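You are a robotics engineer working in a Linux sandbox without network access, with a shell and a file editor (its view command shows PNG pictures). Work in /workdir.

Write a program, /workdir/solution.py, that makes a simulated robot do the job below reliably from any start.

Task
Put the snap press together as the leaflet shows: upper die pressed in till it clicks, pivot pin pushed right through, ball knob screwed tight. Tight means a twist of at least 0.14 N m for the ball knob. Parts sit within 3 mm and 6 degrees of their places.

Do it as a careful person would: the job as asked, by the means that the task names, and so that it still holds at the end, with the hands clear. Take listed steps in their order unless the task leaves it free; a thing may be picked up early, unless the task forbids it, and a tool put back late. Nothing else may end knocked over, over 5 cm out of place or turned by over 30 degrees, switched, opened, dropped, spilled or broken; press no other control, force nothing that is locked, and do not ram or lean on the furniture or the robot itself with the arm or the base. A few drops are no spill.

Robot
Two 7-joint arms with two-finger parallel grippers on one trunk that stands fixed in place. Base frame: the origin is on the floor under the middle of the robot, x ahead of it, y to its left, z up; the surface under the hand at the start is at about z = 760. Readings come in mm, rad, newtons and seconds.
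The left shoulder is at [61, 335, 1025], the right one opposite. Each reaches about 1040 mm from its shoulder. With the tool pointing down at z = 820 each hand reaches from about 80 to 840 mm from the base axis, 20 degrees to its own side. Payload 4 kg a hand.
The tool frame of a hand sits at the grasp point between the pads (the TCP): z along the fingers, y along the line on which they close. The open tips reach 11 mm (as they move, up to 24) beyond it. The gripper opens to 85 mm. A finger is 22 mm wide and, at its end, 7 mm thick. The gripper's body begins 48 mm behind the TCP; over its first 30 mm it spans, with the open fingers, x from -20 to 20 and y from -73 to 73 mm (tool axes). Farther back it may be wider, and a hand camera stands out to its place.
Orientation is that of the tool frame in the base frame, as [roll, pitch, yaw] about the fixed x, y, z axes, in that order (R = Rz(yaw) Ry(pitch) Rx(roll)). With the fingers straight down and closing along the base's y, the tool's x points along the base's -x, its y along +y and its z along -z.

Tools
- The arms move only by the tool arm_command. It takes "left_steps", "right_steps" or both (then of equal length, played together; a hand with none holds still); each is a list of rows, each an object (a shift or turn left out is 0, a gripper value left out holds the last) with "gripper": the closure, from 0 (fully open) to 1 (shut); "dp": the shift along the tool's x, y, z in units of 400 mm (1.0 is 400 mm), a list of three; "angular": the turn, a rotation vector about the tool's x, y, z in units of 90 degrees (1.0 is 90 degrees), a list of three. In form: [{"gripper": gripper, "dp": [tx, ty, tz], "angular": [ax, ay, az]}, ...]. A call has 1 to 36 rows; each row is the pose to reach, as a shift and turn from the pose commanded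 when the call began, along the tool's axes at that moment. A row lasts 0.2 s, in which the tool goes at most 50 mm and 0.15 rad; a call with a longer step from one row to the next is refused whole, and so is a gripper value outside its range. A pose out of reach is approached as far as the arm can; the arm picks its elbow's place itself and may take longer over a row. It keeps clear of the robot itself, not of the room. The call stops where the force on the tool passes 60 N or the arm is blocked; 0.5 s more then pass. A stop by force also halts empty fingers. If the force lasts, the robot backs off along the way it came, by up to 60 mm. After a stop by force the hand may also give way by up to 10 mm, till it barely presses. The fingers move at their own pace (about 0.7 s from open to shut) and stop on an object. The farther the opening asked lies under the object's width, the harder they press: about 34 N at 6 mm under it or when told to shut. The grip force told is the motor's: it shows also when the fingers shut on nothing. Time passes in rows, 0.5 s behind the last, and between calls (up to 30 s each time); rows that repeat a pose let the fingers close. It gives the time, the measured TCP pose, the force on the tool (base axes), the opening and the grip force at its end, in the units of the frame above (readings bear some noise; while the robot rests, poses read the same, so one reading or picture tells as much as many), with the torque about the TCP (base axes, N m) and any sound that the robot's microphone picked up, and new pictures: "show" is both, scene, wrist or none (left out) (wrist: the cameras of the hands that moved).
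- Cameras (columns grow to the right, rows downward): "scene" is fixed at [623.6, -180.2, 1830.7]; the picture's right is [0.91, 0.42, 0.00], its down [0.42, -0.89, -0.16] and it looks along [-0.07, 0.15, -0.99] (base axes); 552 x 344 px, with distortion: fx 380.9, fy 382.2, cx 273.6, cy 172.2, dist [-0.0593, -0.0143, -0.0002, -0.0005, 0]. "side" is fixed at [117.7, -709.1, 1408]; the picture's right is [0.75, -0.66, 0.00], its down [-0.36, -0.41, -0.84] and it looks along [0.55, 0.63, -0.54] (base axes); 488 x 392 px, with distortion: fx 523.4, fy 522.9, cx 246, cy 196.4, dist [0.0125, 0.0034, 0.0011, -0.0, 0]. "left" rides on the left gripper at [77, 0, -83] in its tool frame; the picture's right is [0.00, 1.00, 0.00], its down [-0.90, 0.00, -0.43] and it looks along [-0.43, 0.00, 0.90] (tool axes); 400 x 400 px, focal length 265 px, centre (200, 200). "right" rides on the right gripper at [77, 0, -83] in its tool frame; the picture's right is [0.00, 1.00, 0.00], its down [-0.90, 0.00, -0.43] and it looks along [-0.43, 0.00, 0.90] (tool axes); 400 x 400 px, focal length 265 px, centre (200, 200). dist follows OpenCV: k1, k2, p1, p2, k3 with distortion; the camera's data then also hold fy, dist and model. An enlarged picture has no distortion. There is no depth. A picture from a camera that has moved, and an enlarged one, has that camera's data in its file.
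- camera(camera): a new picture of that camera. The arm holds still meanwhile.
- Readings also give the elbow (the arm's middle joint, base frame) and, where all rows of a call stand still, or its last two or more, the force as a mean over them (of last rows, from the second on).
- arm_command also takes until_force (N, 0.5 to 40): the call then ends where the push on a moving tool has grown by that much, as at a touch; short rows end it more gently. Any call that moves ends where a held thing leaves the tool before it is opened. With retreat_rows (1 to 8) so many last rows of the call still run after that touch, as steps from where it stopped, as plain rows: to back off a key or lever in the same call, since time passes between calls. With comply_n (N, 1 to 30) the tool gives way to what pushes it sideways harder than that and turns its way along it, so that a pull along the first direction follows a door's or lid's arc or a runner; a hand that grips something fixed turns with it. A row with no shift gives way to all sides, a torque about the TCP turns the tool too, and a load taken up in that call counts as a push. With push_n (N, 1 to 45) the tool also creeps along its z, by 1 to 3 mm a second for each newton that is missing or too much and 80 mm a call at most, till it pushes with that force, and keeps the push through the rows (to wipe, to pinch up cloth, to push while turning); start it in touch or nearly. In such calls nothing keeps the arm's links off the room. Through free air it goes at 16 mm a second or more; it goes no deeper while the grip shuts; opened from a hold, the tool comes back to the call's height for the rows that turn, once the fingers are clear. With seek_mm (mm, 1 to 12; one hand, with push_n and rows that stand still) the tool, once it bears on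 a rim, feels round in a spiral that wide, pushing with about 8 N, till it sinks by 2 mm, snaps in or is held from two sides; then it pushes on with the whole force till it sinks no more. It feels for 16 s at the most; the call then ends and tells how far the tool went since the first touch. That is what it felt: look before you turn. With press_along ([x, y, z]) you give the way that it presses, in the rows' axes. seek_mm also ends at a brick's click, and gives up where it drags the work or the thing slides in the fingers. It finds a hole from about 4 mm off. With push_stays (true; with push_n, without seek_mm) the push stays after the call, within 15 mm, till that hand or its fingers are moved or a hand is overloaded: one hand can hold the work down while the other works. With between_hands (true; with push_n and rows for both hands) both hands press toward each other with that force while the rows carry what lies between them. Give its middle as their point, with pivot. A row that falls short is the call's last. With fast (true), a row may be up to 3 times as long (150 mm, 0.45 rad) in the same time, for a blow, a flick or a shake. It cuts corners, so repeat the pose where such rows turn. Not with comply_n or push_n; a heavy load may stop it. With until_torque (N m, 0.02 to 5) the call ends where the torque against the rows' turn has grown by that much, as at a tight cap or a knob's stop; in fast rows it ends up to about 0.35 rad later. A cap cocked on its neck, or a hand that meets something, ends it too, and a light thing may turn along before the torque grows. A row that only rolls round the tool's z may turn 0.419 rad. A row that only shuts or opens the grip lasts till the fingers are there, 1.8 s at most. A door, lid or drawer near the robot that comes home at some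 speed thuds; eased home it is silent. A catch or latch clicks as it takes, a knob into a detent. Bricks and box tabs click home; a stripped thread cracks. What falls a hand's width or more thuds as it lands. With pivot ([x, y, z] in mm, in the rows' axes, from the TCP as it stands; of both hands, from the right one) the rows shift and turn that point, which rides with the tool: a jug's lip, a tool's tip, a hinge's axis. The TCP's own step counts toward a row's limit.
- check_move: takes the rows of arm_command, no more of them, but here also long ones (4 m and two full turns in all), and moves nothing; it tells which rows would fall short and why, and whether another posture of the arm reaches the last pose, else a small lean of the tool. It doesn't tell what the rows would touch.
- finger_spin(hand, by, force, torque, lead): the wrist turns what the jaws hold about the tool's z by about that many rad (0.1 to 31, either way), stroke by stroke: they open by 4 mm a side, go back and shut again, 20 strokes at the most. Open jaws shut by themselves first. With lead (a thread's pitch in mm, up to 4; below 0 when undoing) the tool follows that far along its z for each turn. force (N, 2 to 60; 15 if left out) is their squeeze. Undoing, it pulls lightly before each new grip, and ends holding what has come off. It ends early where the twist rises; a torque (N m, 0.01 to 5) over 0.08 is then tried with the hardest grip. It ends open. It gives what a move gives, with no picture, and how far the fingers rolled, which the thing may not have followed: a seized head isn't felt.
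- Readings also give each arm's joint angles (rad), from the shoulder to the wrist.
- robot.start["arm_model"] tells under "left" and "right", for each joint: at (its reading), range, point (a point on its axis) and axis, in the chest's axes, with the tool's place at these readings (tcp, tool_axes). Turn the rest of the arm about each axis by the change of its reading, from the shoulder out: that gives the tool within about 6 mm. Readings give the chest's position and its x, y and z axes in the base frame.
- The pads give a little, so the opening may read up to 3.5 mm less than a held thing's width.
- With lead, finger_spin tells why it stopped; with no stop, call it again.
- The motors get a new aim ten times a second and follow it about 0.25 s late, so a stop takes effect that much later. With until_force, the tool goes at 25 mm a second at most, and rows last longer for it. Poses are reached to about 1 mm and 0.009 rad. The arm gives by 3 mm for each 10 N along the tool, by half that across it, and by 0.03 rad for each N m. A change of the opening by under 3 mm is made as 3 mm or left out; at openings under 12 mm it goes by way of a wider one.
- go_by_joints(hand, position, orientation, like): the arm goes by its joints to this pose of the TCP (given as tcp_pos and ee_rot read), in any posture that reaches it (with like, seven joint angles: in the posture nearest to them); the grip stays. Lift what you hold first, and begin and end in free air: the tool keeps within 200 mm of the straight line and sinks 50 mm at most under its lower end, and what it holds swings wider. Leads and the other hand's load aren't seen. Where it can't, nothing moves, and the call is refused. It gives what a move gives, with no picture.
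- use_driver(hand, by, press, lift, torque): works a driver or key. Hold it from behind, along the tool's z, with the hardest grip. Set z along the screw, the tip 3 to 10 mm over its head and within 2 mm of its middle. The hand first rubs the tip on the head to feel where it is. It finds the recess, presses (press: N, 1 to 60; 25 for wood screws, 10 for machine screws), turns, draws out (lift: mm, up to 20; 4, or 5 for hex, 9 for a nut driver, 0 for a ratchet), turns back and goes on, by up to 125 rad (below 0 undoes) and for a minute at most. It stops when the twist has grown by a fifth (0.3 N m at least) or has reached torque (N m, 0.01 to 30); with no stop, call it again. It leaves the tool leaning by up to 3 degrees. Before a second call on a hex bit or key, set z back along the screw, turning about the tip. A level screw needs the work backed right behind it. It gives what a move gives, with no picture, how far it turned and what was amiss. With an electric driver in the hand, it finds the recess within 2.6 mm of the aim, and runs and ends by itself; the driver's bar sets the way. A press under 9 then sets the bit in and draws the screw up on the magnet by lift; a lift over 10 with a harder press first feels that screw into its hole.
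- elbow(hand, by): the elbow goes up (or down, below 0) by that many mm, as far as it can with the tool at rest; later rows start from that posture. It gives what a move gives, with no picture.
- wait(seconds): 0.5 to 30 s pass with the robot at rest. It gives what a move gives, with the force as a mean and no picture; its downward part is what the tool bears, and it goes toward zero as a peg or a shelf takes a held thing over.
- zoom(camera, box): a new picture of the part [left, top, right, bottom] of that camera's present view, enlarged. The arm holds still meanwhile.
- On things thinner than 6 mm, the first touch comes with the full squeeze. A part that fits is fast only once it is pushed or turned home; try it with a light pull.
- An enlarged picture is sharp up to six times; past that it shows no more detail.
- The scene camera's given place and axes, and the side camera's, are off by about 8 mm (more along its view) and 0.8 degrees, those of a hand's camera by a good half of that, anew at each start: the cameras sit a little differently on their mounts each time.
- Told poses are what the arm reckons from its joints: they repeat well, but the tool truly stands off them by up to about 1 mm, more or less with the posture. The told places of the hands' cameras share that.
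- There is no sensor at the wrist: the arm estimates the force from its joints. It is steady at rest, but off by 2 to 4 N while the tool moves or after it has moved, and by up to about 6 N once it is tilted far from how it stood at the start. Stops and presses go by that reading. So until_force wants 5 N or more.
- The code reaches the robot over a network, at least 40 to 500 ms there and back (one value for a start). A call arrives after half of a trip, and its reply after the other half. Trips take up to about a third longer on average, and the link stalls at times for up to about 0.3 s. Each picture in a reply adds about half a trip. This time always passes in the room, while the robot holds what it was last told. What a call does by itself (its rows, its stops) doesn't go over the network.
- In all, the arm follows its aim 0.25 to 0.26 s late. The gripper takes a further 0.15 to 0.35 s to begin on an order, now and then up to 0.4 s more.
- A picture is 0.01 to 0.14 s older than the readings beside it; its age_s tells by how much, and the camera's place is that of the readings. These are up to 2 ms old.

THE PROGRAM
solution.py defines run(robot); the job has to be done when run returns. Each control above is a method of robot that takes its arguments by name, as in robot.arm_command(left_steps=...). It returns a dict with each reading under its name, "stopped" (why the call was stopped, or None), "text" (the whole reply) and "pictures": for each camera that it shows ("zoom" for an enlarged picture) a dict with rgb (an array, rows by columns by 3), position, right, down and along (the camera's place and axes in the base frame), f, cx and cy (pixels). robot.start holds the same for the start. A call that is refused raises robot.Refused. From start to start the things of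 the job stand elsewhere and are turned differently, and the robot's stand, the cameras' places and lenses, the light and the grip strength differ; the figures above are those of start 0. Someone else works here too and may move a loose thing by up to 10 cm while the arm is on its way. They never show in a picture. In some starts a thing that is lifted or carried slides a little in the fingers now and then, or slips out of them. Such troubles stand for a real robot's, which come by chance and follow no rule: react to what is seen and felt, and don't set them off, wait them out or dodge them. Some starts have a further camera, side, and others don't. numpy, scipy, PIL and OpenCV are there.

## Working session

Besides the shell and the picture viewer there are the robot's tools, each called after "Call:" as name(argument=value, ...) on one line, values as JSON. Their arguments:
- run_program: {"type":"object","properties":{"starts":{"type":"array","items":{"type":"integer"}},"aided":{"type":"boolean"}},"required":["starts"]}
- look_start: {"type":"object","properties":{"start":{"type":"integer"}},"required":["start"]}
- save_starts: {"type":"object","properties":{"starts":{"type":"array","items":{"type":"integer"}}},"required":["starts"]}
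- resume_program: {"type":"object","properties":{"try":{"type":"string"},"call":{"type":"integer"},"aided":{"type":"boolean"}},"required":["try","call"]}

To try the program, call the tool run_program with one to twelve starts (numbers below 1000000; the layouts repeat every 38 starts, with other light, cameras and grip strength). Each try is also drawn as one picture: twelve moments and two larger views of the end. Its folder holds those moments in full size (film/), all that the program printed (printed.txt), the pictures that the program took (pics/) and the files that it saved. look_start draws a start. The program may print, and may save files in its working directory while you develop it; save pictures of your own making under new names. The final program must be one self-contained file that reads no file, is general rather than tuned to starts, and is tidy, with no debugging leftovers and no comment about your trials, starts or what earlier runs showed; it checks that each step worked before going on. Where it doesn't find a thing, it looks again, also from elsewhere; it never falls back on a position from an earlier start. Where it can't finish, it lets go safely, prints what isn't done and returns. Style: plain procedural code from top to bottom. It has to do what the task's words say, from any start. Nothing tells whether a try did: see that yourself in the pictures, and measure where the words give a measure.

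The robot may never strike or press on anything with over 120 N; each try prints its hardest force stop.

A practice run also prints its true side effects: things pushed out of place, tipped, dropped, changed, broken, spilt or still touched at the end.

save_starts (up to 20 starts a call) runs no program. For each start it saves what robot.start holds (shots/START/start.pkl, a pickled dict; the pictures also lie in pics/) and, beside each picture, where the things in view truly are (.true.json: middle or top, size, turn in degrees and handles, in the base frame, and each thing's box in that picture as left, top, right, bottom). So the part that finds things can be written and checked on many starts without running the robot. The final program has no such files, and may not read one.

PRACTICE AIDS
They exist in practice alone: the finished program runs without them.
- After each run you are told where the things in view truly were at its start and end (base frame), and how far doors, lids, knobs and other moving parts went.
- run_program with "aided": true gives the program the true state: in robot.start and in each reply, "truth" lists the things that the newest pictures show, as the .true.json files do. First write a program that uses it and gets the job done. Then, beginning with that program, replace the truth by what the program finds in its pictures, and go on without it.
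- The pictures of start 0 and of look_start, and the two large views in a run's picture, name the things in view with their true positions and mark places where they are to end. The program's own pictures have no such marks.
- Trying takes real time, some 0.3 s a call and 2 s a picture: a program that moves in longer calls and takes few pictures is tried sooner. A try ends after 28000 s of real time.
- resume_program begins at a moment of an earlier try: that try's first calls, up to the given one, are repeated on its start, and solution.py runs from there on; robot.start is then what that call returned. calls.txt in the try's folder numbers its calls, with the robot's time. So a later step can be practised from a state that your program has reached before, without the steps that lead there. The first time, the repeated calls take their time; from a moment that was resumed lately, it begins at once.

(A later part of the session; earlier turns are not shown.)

```bash
cd /workdir/dev; cat p5_job.py
```

```text
# ---------------------------------------------------------------- handling the parts

def go(hand, pose, angles):
    if not travel(hand, pose, angles):
        raise Setback(f"the {hand} arm found no way")


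def close_on(hand, name, width):
    """Shut the jaws; they must come to rest at the part's width."""
    if abs(set_jaws(hand, 0) - width) > 3.5:
        set_jaws(hand, width + SPARE)
        settle(hand, tool(hand) @ BACK)
        raise Setback(f"the fingers missed the {name}")


def reach_in(hand, name, goal):
    """Bring the open fingers along their own line round the part."""
    settle(hand, goal @ shift(z=-32), 0.5)
    if ease(hand, goal, 4, 10) > 2.5:
        settle(hand, tool(hand) @ BACK)
        raise Setback(f"the fingers met something on their way to the {name}")
    settle(hand, goal, 0.5)


def let_go(hand):
    _, _, width = held.pop(hand)
    set_jaws(hand, width + SPARE)
    settle(hand, tool(hand) @ BACK)


def put_down(hand):
    """Lay the held part on a free spot of the table."""
    park(OTHER[hand])
    cost, path, angles = plan_rest(hand)
    if np.isinf(cost):
        raise Setback(f"there is no place to lay the {held[hand][0]} down")
    go(hand, path[0], angles)
    ease(hand, raised(path[1], -1), 4)
    name, carried, _ = held[hand]
    things[name] = tool(hand) @ carried
    let_go(hand)


def fetch(name, onward):
    """Pick the part up in a grip that leads on into the press."""
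    for _, hand, grip, path, angles in plan_fetch(name, onward)[:4]:
        park(OTHER[hand])
        set_jaws(hand, grip["width"] + SPARE)
        if travel(hand, path[0], angles):
            break
    else:
        raise Setback(f"no hand can take the {name} where it is")
    pose = last_look(hand, name)
    path = pose @ inv(things[name]) @ path
    reach_in(hand, name, path[2])
    close_on(hand, name, grip["width"])
    del things[name]
    held[hand] = name, inv(path[2]) @ pose, grip["width"]
    glide(hand, path[3], 4)
    glide(hand, path[-1], 8)


def hand_over(hand, onward):
    """Pass the held part to the other hand."""
    other, name = OTHER[hand], held[hand][0]
    meeting = plan_meeting(hand, onward)
    if meeting is None:
        put_down(hand)
        raise Setback(f"the hands can't bring the {name} to the press")
    give, give_angles, grip, take, take_angles = meeting
    go(hand, give, give_angles)
    set_jaws(other, grip["width"] + SPARE)
    go(other, tool(hand) @ held[hand][1] @ take @ BACK, take_angles)
    views = [shoot(camera, corners(name, tool(hand) @ held[hand][1]), 15) for camera in (hand, other)]
    if not measure_held(hand, views):
        raise Setback(f"the {name} doesn't show in the hand as it should")
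    pose = as_told(views[1], tool(hand) @ held[hand][1])
    reach_in(other, name, pose @ take)
    close_on(other, name, grip["width"])
    held[other] = name, inv(take), grip["width"]
    let_go(hand)


def bring(name, onward):
    """Carry the held part, by way of the other hand if need be, to just before its seat; gives the hand that has it."""
    for _ in range(4):
        hand = next(iter(held))
        park(OTHER[hand])
        cost, path, angles = plan_seat(hand, name, {"pose": inv(held[hand][1]), "width": held[hand][2], "cost": 0})
        if np.isfinite(cost):
            go(hand, path[0], angles)
            settle(hand, path[2])
            return hand
        hand_over(hand, onward)
    raise Setback(f"the hands can't bring the {name} to the press")


def line_up(hand, name):
    """Measure the held part against the press with both hands' cameras; gives whether that worked."""
    points = np.r_[corners(name, tool(hand) @ held[hand][1]), corners(name, before_seat(name, WAYS[name][2]))]
    fork = placed(things["frame"], grid((60, 115), (-20, 20), (190, 255)))
    views = []
    for target in (points, fork if name == "lever" else points):
        views += filter(None, [look(target, 22, views, **CLOSE_UP, hands=[OTHER[hand]])])
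    park(OTHER[hand])
    return measure_held(hand, [shoot(hand, points, 22)] + views)


def aim(hand, distance, offset=(0, 0, 0)):
    """The tool's pose that has the held part so far before its seat, and off by an offset in the frame's axes."""
    name, carried, _ = held[hand]
    seat = shift(*things["frame"][:3, :3] @ offset) @ before_seat(name, distance)
    angle = heading(inv(seat) @ tool(hand) @ carried)
    if name in ("ram", "lever"):
        angle = 360 / len(TURNS[name]) * round(angle * len(TURNS[name]) / 360)
    return seat @ turn("z", angle) @ inv(carried)


def feel_in(hand, name, offset=(0, 0, 0)):
    """Ease the held part into its seat, trying round about if it meets the rim; gives whether it got there."""
    _, wait, clear, inside, end = WAYS[name]
    settle(hand, aim(hand, wait, offset), 0.4)
    if ease(hand, aim(hand, clear, offset), 3) > 2:
        return False
    for around in np.r_[np.zeros((1, 3)), circle(0.6 if name == "ram" else 1.2, 0, 6)] + offset:
        settle(hand, aim(hand, clear, around), 0.25)
        if ease(hand, aim(hand, inside, around), 1) < 1.8:
            return ease(hand, aim(hand, end - 0.7, around), 2) < 2.5
    return False


def seat_lever(hand, name):
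    """Lower the lever into the fork clear of the back stop, then slide it back."""
    if not feel_in(hand, name, np.array([-3.5, 0, 0])):
        return False
    settle(hand, aim(hand, 0.4, (-3.5, 0, 0)), 0.4)
    settle(hand, aim(hand, 0.3), 0.25)
    return True


def frame_given(hand):
    """How far along the pin the frame's fork shows from its place, in this hand's camera."""
    name, carried, _ = held[hand]
    view = shoot(hand, corners(name, before_seat(name, 0)), 35)
    pose = refined("frame", things["frame"], [view], {**scene(), name: tool(hand) @ carried}, np.array([0.8, 3, 0.5, 1, 0.1, 0.2]))
    return placed(inv(things["frame"]) @ as_told(view, pose), [PIVOT])[0, 1]


def push_pin(hand, name):
    """Push the pin through in stages; the frame would give way if it missed a hole, so look after each."""
    settle(hand, aim(hand, WAYS[name][1]), 0.25)
    ease(hand, aim(hand, WAYS[name][2]), 1.5)
    at_rest = frame_given(hand)
    for distance in (WAYS[name][3], 22, 9):
        if ease(hand, aim(hand, distance), 1.5) > 2 or frame_given(hand) - at_rest > 2.5:
            return False
    return ease(hand, aim(hand, -0.5), 1.5) < 2


def press(hand, way, newtons, **options):
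    return follow(hand, [LEVEL] * 8, push_n=newtons, press_along=list(np.array(way, float) @ tool(hand)[:3, :3]), **options)


def snap_in(hand, name):
    """Hold the ram down with the other hand, and press the upper die up into it till it clicks."""
    other = OTHER[hand]
    cost, path, angles = plan_touch(other, things["frame"] @ shift(z=FORK_FLOOR + 3), robot_balls(other))
    if np.isinf(cost):
        return False
    set_jaws(other, 0)
    go(other, path[0], angles)
    settle(other, path[1], 0.5)
    press(other, (0, 0, -1), 12, push_stays=True)
    link["heard"] = ""
    if feel_in(hand, name):
        for newtons in (8, 14, 20, 26, 32, 38, 43):
            if "snap" in link["heard"] or press(other, (0, 0, -1), min(newtons + 5, 45), push_stays=True)["stopped"]:
                break
            press(hand, UP, newtons)
        press(hand, UP, 2)
    settle(other, raised(tool(other), 45))
    return "snap" in link["heard"] and "pop" not in link["heard"]


def off_place(name, pose):
    """How far, in mm, the ends of a part's axis are from their places; the lever may swing sideways in its fork."""
    ends = corners(name, LEVEL) * ((1, 0, 0) if name == "lever" else UP)
    errors = placed(inv(before_seat(name, 0)) @ pose, ends) - ends
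    return norm(errors * ((1, 0, 0.3) if name == "lever" else 1), axis=1).max()


def check(name, hand=None, limit=None):
    """Measure where a part sits in the press, beginning with this hand's camera; gives how far it is from its place."""
    expected, limit = scene()[name], limit or LIMITS[name]
    views = [shoot(hand, corners(name, expected), 25)] if hand else []
    for count in (2, 4):
        for _ in range(count - len(views)):
            views += filter(None, [look(corners(name, expected), 25, views, **CLOSE_UP)])
        pose = measure(name, expected, expected, HINGED if name == "lever" else SEATED, views) if views else None
        if pose is not None and off_place(name, pose) < limit:
            fitted[name] = inv(things["frame"]) @ pose
            return off_place(name, pose)
    del fitted[name]
    if pose is not None:
        things[name] = pose
    raise Setback(f"the {name} isn't in its place")


def set_in(hand, name):
    """Line the held part up with its seat, set it in and let go."""
    step = {"upper die": snap_in, "lever": seat_lever, "pin": push_pin}.get(name, feel_in)
    for _ in range(3):
        if line_up(hand, name) and step(hand, name):
            return let_go(hand)
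        settle(hand, aim(hand, WAYS[name][1]))
    raise Setback(f"the {name} didn't go in")


def put_in(name):
    """Find a part, bring it to the press, set it in and see that it sits."""
    for hand in [hand for hand in held if held[hand][0] != name]:
        put_down(hand)
    if not held:
        locate(name)
    onward = onward_costs(name)
    if not held:
        fetch(name, onward)
    hand = bring(name, onward)
    try:
        set_in(hand, name)
    except Setback:
        if hand in held:
            ease(hand, aim(hand, WAYS[name][1]), 3)
            raise
        things.pop(name, None)
        for side in HANDS:
            back_off(side)
    fitted[name] = inv(things["frame"]) @ before_seat(name, WAYS[name][4] * (name == "knob"))
    check(name, hand)


def push_pin_home():
    """See that the pin is right through; push on its head with a fingertip if it isn't."""
    for _ in range(3):
        if (out := check("pin")) < 1.5:
            return
        spot = before_seat("pin", out + 3) @ shift(z=12)
        plans = {hand: plan_touch(hand, spot, robot_balls(hand, arms[OTHER[hand]]["parked"])) for hand in HANDS}
        hand = min(HANDS, key=lambda hand: plans[hand][0])
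        cost, path, angles = plans[hand]
        if np.isinf(cost):
            break
        park(OTHER[hand])
        set_jaws(hand, 0)
        go(hand, path[0], angles)
        settle(hand, path[1], 0.5)
        ease(hand, shift(*things["frame"][:3, 1] * (out + 4.5)) @ path[1], 1)
        settle(hand, path[0])
        fitted["pin"] = SEATS["pin"]
    raise Setback("the pin isn't right through")


def swing(hand, axis, degrees, sink, **options):
    """Turn the tool about the z of a pose that is given in the tool's axes, and sink along it."""
    shares = np.linspace(0, 1, 2 + int(abs(degrees) / 7.6))[1:]
    return follow(hand, [axis @ turn("z", degrees * share) @ shift(z=-sink * share) @ inv(axis) for share in shares], **options)


def turn_knob(strokes):
    """Screw the knob down by up to so many quarter turns, with the lever in the middle of its fork; gives whether it is tight."""
    cost, path, angles, hand, grip = min(((*plan_strokes(hand, grip), hand, grip) for hand in HANDS for grip in GRIPS["knob"]),
                                         key=lambda plan: plan[0])
    if np.isinf(cost):
        raise Setback("no hand can turn the knob")
    park(OTHER[hand])
    set_jaws(hand, grip["width"] + SPARE)
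    go(hand, path[0], angles)
    start = shift(*last_look(hand, "knob")[:2, 3] - before_seat("knob", 3)[:2, 3]) @ path[1]
    reach_in(hand, "knob", start)
    close_on(hand, "knob", grip["width"])
    start = shift(*-things["frame"][:3, 1] * fitted["knob"][1, 3]) @ start
    settle(hand, start, 0.4)
    axis, stops = inv(grip["pose"]), 0
    for left in range(strokes, 0, -1):
        stopped = swing(hand, axis, -90, 0.8, until_torque=0.22)["stopped"]
        turned = heading(start @ inv(tool(hand)))
        stops = (stops * (turned < 30) + 1) * bool(stopped)
        set_jaws(hand, grip["width"] + SPARE)
        swing(hand, axis, turned, -0.8 * turned / 90)
        if stops == 2 or left == 1:
            break
        if short_of(hand, start) > 0.3:
            settle(hand, start, 0.3)
        close_on(hand, "knob", grip["width"])
    settle(hand, tool(hand) @ BACK)
    fitted["lever"] = SEATS["lever"]
    fitted["knob"] = raised(SEATS["knob"], 0 if stops == 2 else max(0, fitted["knob"][2, 3] - SEATS["knob"][2, 3] - strokes * 1.25 / 4))
    return check("knob", hand) < 2.5 and stops == 2


def finish():
    """Screw the knob tight, and see that this has neither worked the pin out nor left the lever askew."""
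    push_pin_home()
    for _ in range(3):
        tight = turn_knob(32)
        push_pin_home()
        if tight and abs(fitted["knob"][1, 3]) < 3:
            return
    raise Setback("the knob isn't tight")


def back_off(hand):
    """Draw the hand away if it stands close to anything."""
    balls, poses = tool_balls(hand), np.array([tool(hand), tool(hand) @ BACK, raised(tool(hand), 55)])
    here, behind, _ = room_gap(placed(poses, balls[:, :3]), balls[:, 3], scene())
    if here < 12:
        ease(hand, poses[1 if behind > here else 2], 5, 12)


def recover():
    """After a setback, get the hands clear and see whether the frame and its newest part still stand as they did."""
    for hand in HANDS:
        back_off(hand)
    view = look(corners("frame", things["frame"])[::5], 30, (), (300, 380), (35, 50, 65))
    pose = view and refined("frame", things["frame"], [view], scene(), STANDING / 2)
    if view is None or support("frame", {**scene(), "frame": pose}, view)[0] < 0.55:
        find_frame(clear_overview())
        view = look(corners("frame", things["frame"])[::5], 30, (), (300, 380), (35, 50, 65))
        pose = refined("frame", things["frame"], [view], scene(), STANDING / 2) if view else things["frame"]
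    things["frame"] = pose
    if fitted:
        check(list(fitted)[-1])


def next_step():
    if "places" not in link:
        return "bearings"
    return next((name for name in SEATS if name not in fitted), "tightening")


def run(robot):
    wake(robot)
    setbacks, shaken, done = [], False, False
    while not done and setbacks.count(step := next_step()) < 7:
        try:
            if step == "bearings":
                get_bearings()
            elif shaken:
                shaken = False
                recover()
            elif step == "tightening":
                finish()
                done = True
            else:
                put_in(step)
        except (Setback, robot.Refused) as trouble:
            print(f"{step}: {trouble}")
            setbacks.append(step)
            shaken = step != "bearings"
    for hand in HANDS:
        try:
            if hand in held:
                put_down(hand)
            park(hand)
        except (Setback, robot.Refused) as trouble:
            print(trouble)
    missing = [name for name in SEATS if name not in fitted]
    print("The press is put together." if done else f"Not done: {', '.join(missing + ['tightening the knob'])}.")
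```

```bash
cd /workdir; ls runs/026_start44 | head -80; cat runs/026_start44/printed.txt | head -150
```

```text
calls.txt
film
film.png
pics
printed.txt
solution.py
state_139.pkl
state_198.pkl
state_401.pkl
state_524.pkl
state_60.pkl
state_604.pkl
state_668.pkl
state_752.pkl
v01_survey.jpg
v01_survey.pkl
v02_survey.jpg
v02_survey.pkl
v03_r_lowerdie.jpg
v03_r_lowerdie.pkl
v04_m_lowerdie.jpg
v04_m_lowerdie.pkl
v05_m_lowerdie.jpg
v05_m_lowerdie.pkl
v06_r_spring.jpg
v06_r_spring.pkl
v07_m_spring.jpg
v07_m_spring.pkl
v08_m_spring.jpg
v08_m_spring.pkl
v09_r_ram.jpg
v09_r_ram.pkl
v10_m_ram.jpg
v10_m_ram.pkl
v11_m_ram.jpg
v11_m_ram.pkl
v12_m_ram.jpg
v12_m_ram.pkl
v13_m_ram.jpg
v13_m_ram.pkl
v14_r_upperdie.jpg
v14_r_upperdie.pkl
v15_m_upperdie.jpg
v15_m_upperdie.pkl
v16_m_upperdie.jpg
v16_m_upperdie.pkl
v17_m_upperdie.jpg
v17_m_upperdie.pkl
v18_r_lever.jpg
v18_r_lever.pkl
v19_m_lever.jpg
v19_m_lever.pkl
v20_m_lever.jpg
v20_m_lever.pkl
v21_r_pin.jpg
v21_r_pin.pkl
v22_m_pin.jpg
v22_m_pin.pkl
v23_m_pin.jpg
v23_m_pin.pkl
v24_r_knob.jpg
v24_r_knob.pkl
v25_m_knob.jpg
v25_m_knob.pkl
v26_m_knob.jpg
v26_m_knob.pkl
v27_m_pin.jpg
v27_m_pin.pkl
v28_m_knob.jpg
v28_m_knob.pkl
v29_m_pin.jpg
v29_m_pin.pkl
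v30_m_pin.jpg
v30_m_pin.pkl
v31_m_knob.jpg
v31_m_knob.pkl
v32_m_pin.jpg
v32_m_pin.pkl
[11 71s] v01_survey lea[853 -10 892] fra[ 553 -153  872] kno[648 119 778] low[646 158 775] lev[485  28 776] ram[645 198 812] spr[627 -23 775] pin[ 488 -333  778] upp[466 191 772]
[23 121s] calibrated [ 583.71 -156.87  759.99] -178.4 [0.77 0.95 0.9 ] truth [554.0, -156.0, 872.0] y-178.0 t0 left [ 2.82 -0.39  5.72  0.28  0.06  0.14]
[34 142s] calibrated [ 583.83 -156.45  759.98] -178.5 [0.8  0.95 0.9  0.95 0.74] truth [554.0, -156.0, 872.0] y-178.0 t0 left [2.9  0.37 5.74 0.36 0.03 0.22]
[50 169s] calibrated [ 584.11 -155.1   759.97] -178.4 [0.82 0.91 0.96] truth [554.0, -156.0, 872.0] y-178.0 t0 right [-0.5  -3.11 -4.05 -0.36 -0.21  0.5 ]
[58 182s] calibrated [ 583.97 -154.98  759.96] -178.4 [0.82 0.91 0.95 0.95 0.78] truth [554.0, -156.0, 872.0] y-178.0 t0 right [-0.99 -3.08 -4.09 -0.37 -0.15  0.45]
[60 200s] v02_survey lea[849 -14 892] kno[639 109 804] low[644 154 786] lev[483  26 784] ram[649 199 812] spr[628 -24 775] pin[ 486 -336  778] upp[467 193 772]
[60 200s] ===== lower die
[69 218s]  v03_r_lowerdie [644.3 153.6 786. ] z[0. 0. 1.] sup 1.00 truth [644.0, 155.0, 786.0] y-96.0 t0
[69 223s]  plan right body slope 20 cost 3.1 11
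[82 241s]  last_look right lower die [-0.1   1.18 -0.52]
[86 245s]  grip right lower die 32.1 -> 23.7 [-0.7  0.6  1.5]
[116 309s]  v04_m_lowerdie moved [-1.7  -0.07 -0.59] [ 0.1  0.2 -0.2] sup [1.   0.97 0.95] [0.95 0.96 0.98] frame moved [0.3 1. ] 
[139 338s]  v05_m_lowerdie moved [ 0.14 -0.48 -0.61] [ 0.4 -0.1  0.1] sup [1. 1.] [0.85 0.99] frame moved [-0.  -1.3] 
[139 338s]  check lower die 0.96 d[ 0.15  0.79 -0.52] tilt[-0.1 -0.4] yaw 0.2 truth [584.0, -155.0, 801.0] y10.0 t0
[139 338s] ===== spring
[146 349s]  v06_r_spring [630.8 -22.6 775.9] z[0. 0. 1.] sup 0.97 truth [630.0, -23.0, 776.0] y169.0 t0
[146 350s]  plan right top slope 89 cost 0.1 12
[150 356s]  last_look right spring [-0.41 -0.15 -0.15]
[159 364s]  grip right spring 39.6 -> 31.5 [-0.2 -1.2  0.5]
[179 401s]  v07_m_spring moved [-0.93  0.56 -0.03] [ 0.2  0.4 -0.1] sup [0.9  0.66 0.63] [0.74 0.87 0.88] frame moved [-0.5  0.6] 
[198 421s]  v08_m_spring moved [-0.53 -0.77  0.37] [0.1 0.1 0.1] sup [1.   0.97] [0.91 0.8 ] frame moved [ 0.1 -0.2] 
[198 421s]  check spring 1.05 d[-0.69 -0.7   0.31] tilt[ 0.1 -0.2] yaw -0.0 truth [584.0, -154.0, 928.0] y171.0 t0
[198 421s] ===== ram
[206 434s]  v09_r_ram [649.3 198.7 812.4] z[0. 0. 1.] sup 0.97 truth [649.0, 200.0, 812.0] y-96.0 t180
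[206 436s]  plan right head slope 60 cost 1.2 87
[216 451s]  last_look right ram [-0.73  0.82 -0.46]
[220 455s]  grip right ram 41.7 -> 32.7 [ 1.3 -2.8  0.6]
[242 493s]  v10_m_ram moved [-0.53  0.18  0.08] [ 0.5 -0.6 -0. ] sup [1.   0.96 0.91] [0.97 0.79 0.95] frame moved [-0.4  0.9] 
[254 507s]  ease r went 4.0 short 3.87 F [0.46 2.29 6.8 ]
[260 514s]  ease r went 3.8 short 3.70 F [-0.67  1.32  5.7 ]
[267 523s]  ease r went 3.5 short 3.84 F [1.13 1.27 7.3 ]
[274 534s]  ease r went 4.6 short 3.82 F [-0.47  1.52  6.9 ]
[281 544s]  ease r went 4.2 short 3.64 F [0.66 2.49 6.3 ]
[288 555s]  ease r went 4.8 short 3.61 F [-0.05  2.2   6.1 ]
[294 562s]  ease r went 2.9 short 4.01 F [-1.82  3.25  1.8 ]
[313 592s]  v11_m_ram moved [0.04 0.04 0.2 ] [ 0.1 -0.4 -0.3] sup [0.99 0.98 0.92] [0.98 0.8  0.92] frame moved [ 0. -0.] 
[325 605s]  ease r went 4.1 short 3.57 F [-0.22  3.21  5.9 ]
[332 614s]  ease r went 4.5 short 3.72 F [-1.4   0.14  6.3 ]
[338 622s]  ease r went 2.3 short 5.60 F [-1.76  1.65 -0.8 ]
[343 628s]  ease r went 4.5 short 3.60 F [1.83 1.15 6.7 ]
[349 636s]  ease r went 1.9 short 6.51 F [-0.66  1.42  0.9 ]
[353 643s]  ease r went 4.7 short 3.40 F [0.37 2.89 6.6 ]
[359 649s]  ease r went 3.2 short 3.94 F [0.04 1.7  4.2 ]
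[378 682s]  v12_m_ram moved [ 0.51  0.   -0.06] [ 0.4 -0.4 -0.9] sup [0.99 0.87 0.96] [0.97 0.77 0.95] frame moved [ 0.2 -0.7] 
[401 711s]  v13_m_ram moved [ 0.16 -0.48 -0.14] [-0.2 -0.  -0.1] sup [0.99 0.96] [1.   0.79] frame moved [ 0.2 -0.5] 
[401 711s]  check ram 0.46 d[-0.03  0.06  0.03] tilt[-0.   0.2] yaw 0.1 truth [584.0, -155.0, 910.0] y-88.0 t180
[401 711s] ===== upper die
[412 729s]  v14_r_upperdie [466.7 192.9 772.1] z[-0. -0.  1.] sup 0.94 truth [466.0, 194.0, 772.0] y-90.0 t180
[412 729s]  plan right stem slope 89 cost 6.1 8
[423 743s]  last_look right upper die [-0.17  0.4  -0.45]
[431 749s]  grip right upper die 16.5 -> 8.1 [ 0.8 -1.6  0.1]
[433 752s]  hand_over right
[446 776s]  v15_m_upperdie moved [-0.35  0.58 -0.95] [ 0.9  0.7 -0.3] sup [0.9 1. ] [0. 0.] frame moved [0. 0.] 
[455 784s]  grip left upper die 30.3 -> 21.9 [0.6 0.7 1.9]
[478 824s]  v16_m_upperdie moved [-0.23 -0.32 -0.19] [-0.1  0.8 -0.3] sup [0.98 0.92 0.94] [0.93 0.85 0.59] frame moved [-0.2  1.3] 
[486 841s]  press r 12 z 982.0 [np.float64(1.6), np.float64(12.8)]
[500 867s]  press r 13 z 982.0 [np.float64(2.3), np.float64(12.8)]
[501 871s]  TEXT heard: snap
[501 871s]  press l 8 z 857.9 [np.float64(-7.5), np.float64(14.0)]
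[502 875s]  press l 2 z 856.1 [np.float64(-2.1), np.float64(11.5)]
[524 909s]  v17_m_upperdie moved [ 0.29 -0.04 -0.21] [-0.  -0.   0.1] sup [1.   0.96] [0.96 0.91] frame moved [ 0.2 -0.1] 
[524 909s]  check upper die 0.27 d[ 0.16  0.11 -0.17] tilt[-0.   0.1] yaw 0.3 truth [584.0, -155.0, 860.0] y-151.0 t180
[524 909s] ===== lever
[534 931s]  v18_r_lever [484.3  26.8 776.8] z[ 0.01 -0.01  1.  ] sup 0.93 truth [483.0, 27.0, 777.0] y-141.0 t0
[534 933s]  plan right -95 slope 89 cost 0.5 43
[544 948s]  last_look right lever [-0.76  0.94 -0.24]
[556 957s]  grip right lever 19.5 -> 12.0 [ 0.9 -1.7  0.3]
[578 1000s]  v19_m_lever moved [-0.14  0.52 -1.02] [-0.2 -0.1 -0.1] sup [0.96 0.85 0.96] [0.89 0.79 0.93] frame moved [-0.8 -0.6] 
[604 1031s]  v20_m_lever moved [ 0.15 -0.47 -0.25] [ 0.1 -0.7  0.2] sup [0.93 0.88] [0.9  0.71] frame moved [ 0.4 -0.3] 
[604 1031s]  check lever 0.85 d[-0.24 -0.19 -0.29] tilt[-0.7 -0.1] yaw 0.2 truth [586.0, -154.0, 974.0] y-178.0 t0
[604 1031s] ===== pin
[608 1037s]  v21_r_pin [ 486.5 -335.2  776.7] z[-0.98  0.17  0.02] sup 1.00 truth [486.0, -335.0, 778.0] y-99.0 t90
[608 1038s]  plan left head slope 60 cost 2.3 7
[620 1055s]  last_look left pin [ 0.18 -1.31  0.26]
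[624 1059s]  grip left pin 26.4 -> 17.7 [-0.3 -2.6  1.4]
[641 1097s]  v22_m_pin moved [-0.02  0.19 -0.05] [-0.8 -0.8 -1.3] sup [0.96 0.97 0.99] [0.86 0.92 0.85] frame moved [0.5 0.2] lever d[-0.24 -0.19 -0.29] tilt[-0.7 -0.1] yaw 0.2 [0.   0.91 0.75]
[648 1103s]  frame_given -1.19 [-0.11 -0.4   1.9 ]
[650 1105s]  frame_given -1.19 [-0.1  0.   0.6]
[652 1107s]  frame_given -0.76 [0.61 0.48 1.1 ]
[654 1111s]  frame_given -0.77 [-2.76  1.28  0.1 ]
[668 1130s]  v23_m_pin moved [-0.13 -0.69  0.26] [-0.3  0.5  0. ] sup [0.97 0.96] [0.86 0.97] frame moved [-0.9  0.1] lever d[-0.24 -0.19 -0.29] tilt[-0.7 -0.1] yaw 0.2 [0.91 0.82]
[668 1130s]  check pin 1.34 d[ 0.96 -0.79  0.41] tilt[0.4 0.3] yaw -0.0 truth [498.0, -154.0, 968.0] y-178.0 t91
[668 1130s] ===== knob
[678 1141s]  v24_r_knob [639.9 109.1 804.2] z[-0. -0.  1.] sup 0.95 truth [639.0, 110.0, 804.0] y-95.0 t0
[678 1142s]  plan right 75 slope 74 cost 0.4 18
[690 1158s]  last_look right knob [-0.76  1.06 -0.34]
[702 1165s]  grip right knob 43.5 -> 35.1 [ 0.  -1.5 -0.4]
[734 1219s]  v25_m_knob moved [ 1.07  0.38 -1.7 ] [-2.2 -0.1 -0.2] sup [1.   0.96 0.99] [0.92 0.   0.  ] frame moved [ 0.7 -0.4] lever d[-0.13  1.66 -0.35] tilt[-0.1 -1.2] yaw 0.6 [0.96 0.98 0.91]
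[742 1229s]  ease r went 0.2 short 1.74 F [-0.46  1.32  3.3 ]
[752 1239s]  v26_m_knob moved [0.17 0.97 0.45] [-0.7 -0.1 -0.1] sup [1. 1.] [0.92 0.  ] frame moved [ 0.  -0.1] lever d[-0.13  1.71 -0.17] tilt[-0.1 -1.4] yaw 0.1 [1.   0.98]
[752 1239s]  check knob 7.81 d[ 0.18 -0.25  7.8 ] tilt[-0.1  0.9] yaw 0.5 truth [683.0, -152.0, 1005.0] y-80.0 t0
[752 1239s] ===== finish
[760 1249s]  v27_m_pin moved [-0.44  0.09 -0.47] [0.6 0.3 0. ] sup [1.   0.93] [0.83 0.96] frame moved [-0. -0.] lever d[-0.13  1.71 -0.17] tilt[-0.1 -1.4] yaw 0.1 [0.6  0.66]
[760 1249s]  check pin 0.90 d[ 0.33 -0.67  0.31] tilt[ 0.5 -0.3] yaw 0.1 truth [498.0, -154.0, 968.0] y-178.0 t91
[760 1249s]  strokes right 75 0.5
[760 1249s]  strokes right 75 0.9
[760 1249s]  strokes right 60 0.8
[760 1249s]  strokes right 60 1.2
[760 1249s]  strokes right 45 1.3
[763 1253s]  last_look right knob [-0.03 -0.42 -0.1 ]
[775 1273s]  stroke 90 T [-0.14 -0.17  0.08] F0 [-1.4   3.45  2.8 ] F [-0.   3.2  2.7] 35.1 5.4s 
[784 1289s]  stroke 90 T [-0.01 -0.18  0.22] F0 [-1.72  2.55  0.2 ] F [-1.9   3.46  2.1 ] 35.1 3.8s 
[793 1304s]  stroke 90 T [-0.19 -0.16 -0.02] F0 [-0.73  2.23  1.7 ] F [-0.41  3.11  0.5 ] 35.1 3.5s 
[802 1318s]  STOPPED arm_command stopped in row 9 (right hand): the torque grew by the amount asked; the commanded pose is now the measured one
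[802 1318s]  stroke 57 T [0.22 0.04 0.21] F0 [-0.87  1.03  1.1 ] F [-1.32  2.64 -0.2 ] 35.1 3.0s stopped in row 9 (right hand): the torque grew by the amount
[807 1332s]  stroke 90 T [0.15 0.03 0.08] F0 [-0.75  1.72  0.2 ] F [-0.91  2.93  1.8 ] 35.7 4.5s 
[816 1345s]  STOPPED arm_command stopped in row 4 (right hand): the torque grew by the amount asked; the commanded pose is now the measured one
[816 1345s]  stroke 24 T [0.25 0.07 0.17] F0 [-0.73  2.22  0.3 ] F [-0.73  2.32  0.5 ] 35.7 1.9s stopped in row 4 (right hand): the torque grew by the amount
[825 1359s]  stroke 90 T [0.09 0.02 0.12] F0 [-0.15  1.71  0.1 ] F [0.36 1.99 2.8 ] 35.7 3.1s 
[834 1375s]  STOPPED arm_command stopped in row 10 (right hand): the torque grew by the amount asked; the commanded pose is now the measured one
[834 1375s]  stroke 65 T [ 0.16 -0.12  0.21] F0 [-0.64  1.82  0.4 ] F [-0.63  2.42  0.4 ] 35.7 4.1s stopped in row 10 (right hand): the torque grew by the amoun
[843 1394s]  stroke 90 T [-0.11 -0.35 -0.02] F0 [-0.82  2.53 -0.  ] F [-0.73  2.32  0.5 ] 35.7 5.0s 
[852 1407s]  STOPPED arm_command stopped in row 8 (right hand): the torque grew by the amount asked; the commanded pose is now the measured one
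[852 1407s]  stroke 50 T [ 0.11 -0.1   0.03] F0 [-0.92  2.73 -0.1 ] F [-0.74  1.82  0.5 ] 35.7 2.2s stopped in row 8 (right hand): the torque grew by the amount
[861 1421s]  stroke 90 T [ 0.2  -0.1  -0.06] F0 [-0.24  2.11  0.7 ] F [0.57 2.28 1.1 ] 35.1 3.0s 
[870 1432s]  STOPPED arm_command stopped in row 3 (right hand): the torque grew by the amount asked; the commanded pose is now the measured one
[870 1432s]  stroke 16 T [0.3  0.02 0.21] F0 [0.25 1.69 0.7 ] F [-0.   3.2  0.9] 35.1 1.4s stopped in row 3 (right hand): the torque grew by the amount
[879 1445s]  STOPPED arm_command stopped in row 9 (right hand): the torque grew by the amount asked; the commanded pose is now the measured one
[879 1445s]  stroke 61 T [ 0.09 -0.41  0.13] F0 [-0.84  2.03  0.3 ] F [-0.05  1.6   0.6 ] 35.1 2.9s stopped in row 9 (right hand): the torque grew by the amount
[888 1459s]  stroke 90 T [ 0.26 -0.01  0.  ] F0 [-0.45  1.52  0.7 ] F [-1.4   3.25  2.8 ] 35.7 3.4s 
[897 1475s]  STOPPED arm_command stopped in row 11 (right hand): the torque grew by the amount asked; the commanded pose is now the measured one
[897 1475s]  stroke 76 T [ 0.21 -0.18  0.01] F0 [-1.15  1.74  0.5 ] F [0.19 2.8  0.3 ] 35.7 4.1s stopped in row 11 (right hand): the torque grew by the amoun
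[906 1486s]  STOPPED arm_command stopped in row 3 (right hand): the torque grew by the amount asked; the commanded pose is now the measured one
[906 1486s]  stroke 17 T [-0.06  0.09  0.26] F0 [-0.44  1.91  0.5 ] F [-0.96  1.33  0.7 ] 35.7 1.4s stopped in row 3 (right hand): the torque grew by the amount
[917 1498s]  v28_m_knob moved [0.01 0.35 3.32] [-0.2 -0.4  0. ] sup [1. 1.] [0.88 0.  ] frame moved [0.8 0.1] lever d[-1.16 -0.07 -0.14] tilt[-0.2 -0.5] yaw -0.2 [0.89 0.97]
[917 1498s]  check knob 4.10 d[ 0.41 -0.16  4.08] tilt[-0.2  0.7] yaw 0.2 truth [683.0, -152.0, 1001.0] y-85.0 t0
[924 1508s]  v29_m_pin moved [-1.29 -0.25  4.28] [ 1.1 -1.  -0. ] sup [0.98 0.92] [0.8  0.95] frame moved [-0.7  0.1] lever d[-1.16 -0.07 -0.14] tilt[-0.2 -0.5] yaw -0.2 [0.88 0.86]
[924 1508s]  check pin 5.04 d[-0.33 -0.88  4.89] tilt[-0.5 -1.4] yaw 0.1 truth [499.0, -149.0, 968.0] y180.0 t92
[936 1525s]  ease l went 7.6 short 1.82 F [-1.77 -5.34  3.5 ]
[950 1544s]  v30_m_pin moved [-0.38 -0.48  0.45] [ 0.5 -0.1 -0. ] sup [1. 1.] [0.82 0.95] frame moved [-0.1 -0.1] lever d[-1.16 -0.07 -0.14] tilt[-0.2 -0.5] yaw -0.2 [0.86 0.91]
[950 1544s]  check pin 0.69 d[-0.2  -0.51  0.23] tilt[ 0.  -0.5] yaw -0.0 truth [499.0, -154.0, 968.0] y-178.0 t91
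[950 1544s]  strokes right 75 0.5
[950 1544s]  strokes right 75 0.9
[950 1544s]  strokes right 60 0.8
[950 1544s]  strokes right 60 1.2
[950 1544s]  strokes right 45 1.3
[953 1548s]  last_look right knob [-0.8   0.69 -0.11]
[963 1561s]  stroke 90 T [-0.01 -0.03  0.07] F0 [ 0.58  2.88 -0.4 ] F [0.77 2.38 0.3 ] 35.7 3.4s 
[972 1577s]  stroke 90 T [-0.15 -0.14  0.21] F0 [0.87 2.38 0.6 ] F [-0.33  2.31  2.1 ] 35.7 4.2s 
[976 1587s]  stroke 90 T [-0.11 -0.12 -0.08] F0 [-2.33  2.47  1.9 ] F [-1.05  1.83  2.4 ] 35.7 3.0s 
[983 1605s]  stroke 90 T [0.1  0.25 0.08] F0 [-0.66  1.42  0.7 ] F [-0.83  2.33  2.2 ] 35.7 4.5s 
[992 1617s]  STOPPED arm_command stopped in row 4 (right hand): the torque grew by the amount asked; the commanded pose is now the measured one
[992 1617s]  stroke 21 T [-0.01 -0.23  0.21] F0 [-0.65  1.92  0.8 ] F [-0.27  1.21  0.7 ] 35.7 1.5s stopped in row 4 (right hand): the torque grew by the amount
[1001 1629s]  STOPPED arm_command stopped in row 7 (right hand): the torque grew by the amount asked; the commanded pose is now the measured one
[1001 1629s]  stroke 38 T [ 0.13 -0.3   0.2 ] F0 [-2.08  0.76  1.1 ] F [-1.24  2.14  1.3 ] 35.7 2.6s stopped in row 7 (right hand): the torque grew by the amount
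[1010 1644s]  stroke 90 T [ 0.21 -0.12  0.04] F0 [-0.83  2.53  0.6 ] F [-2.48  4.17  3.4 ] 35.1 3.4s 
[1019 1660s]  STOPPED arm_command stopped in row 10 (right hand): the torque grew by the amount asked; the commanded pose is now the measured one
[1019 1660s]  stroke 64 T [ 0.24 -0.38  0.11] F0 [-1.86  1.35 -0.1 ] F [-0.55  1.72  1.1 ] 35.1 3.3s stopped in row 10 (right hand): the torque grew by the amoun
[1028 1679s]  stroke 90 T [-0.22 -0.08  0.06] F0 [-0.44  2.11 -0.  ] F [-0.53  2.32  1.4 ] 35.7 5.0s 
[1037 1692s]  stroke 90 T [-0.11  0.01 -0.01] F0 [-2.63  2.58  0.7 ] F [-3.82  2.81  1.1 ] 35.7 3.0s 
```

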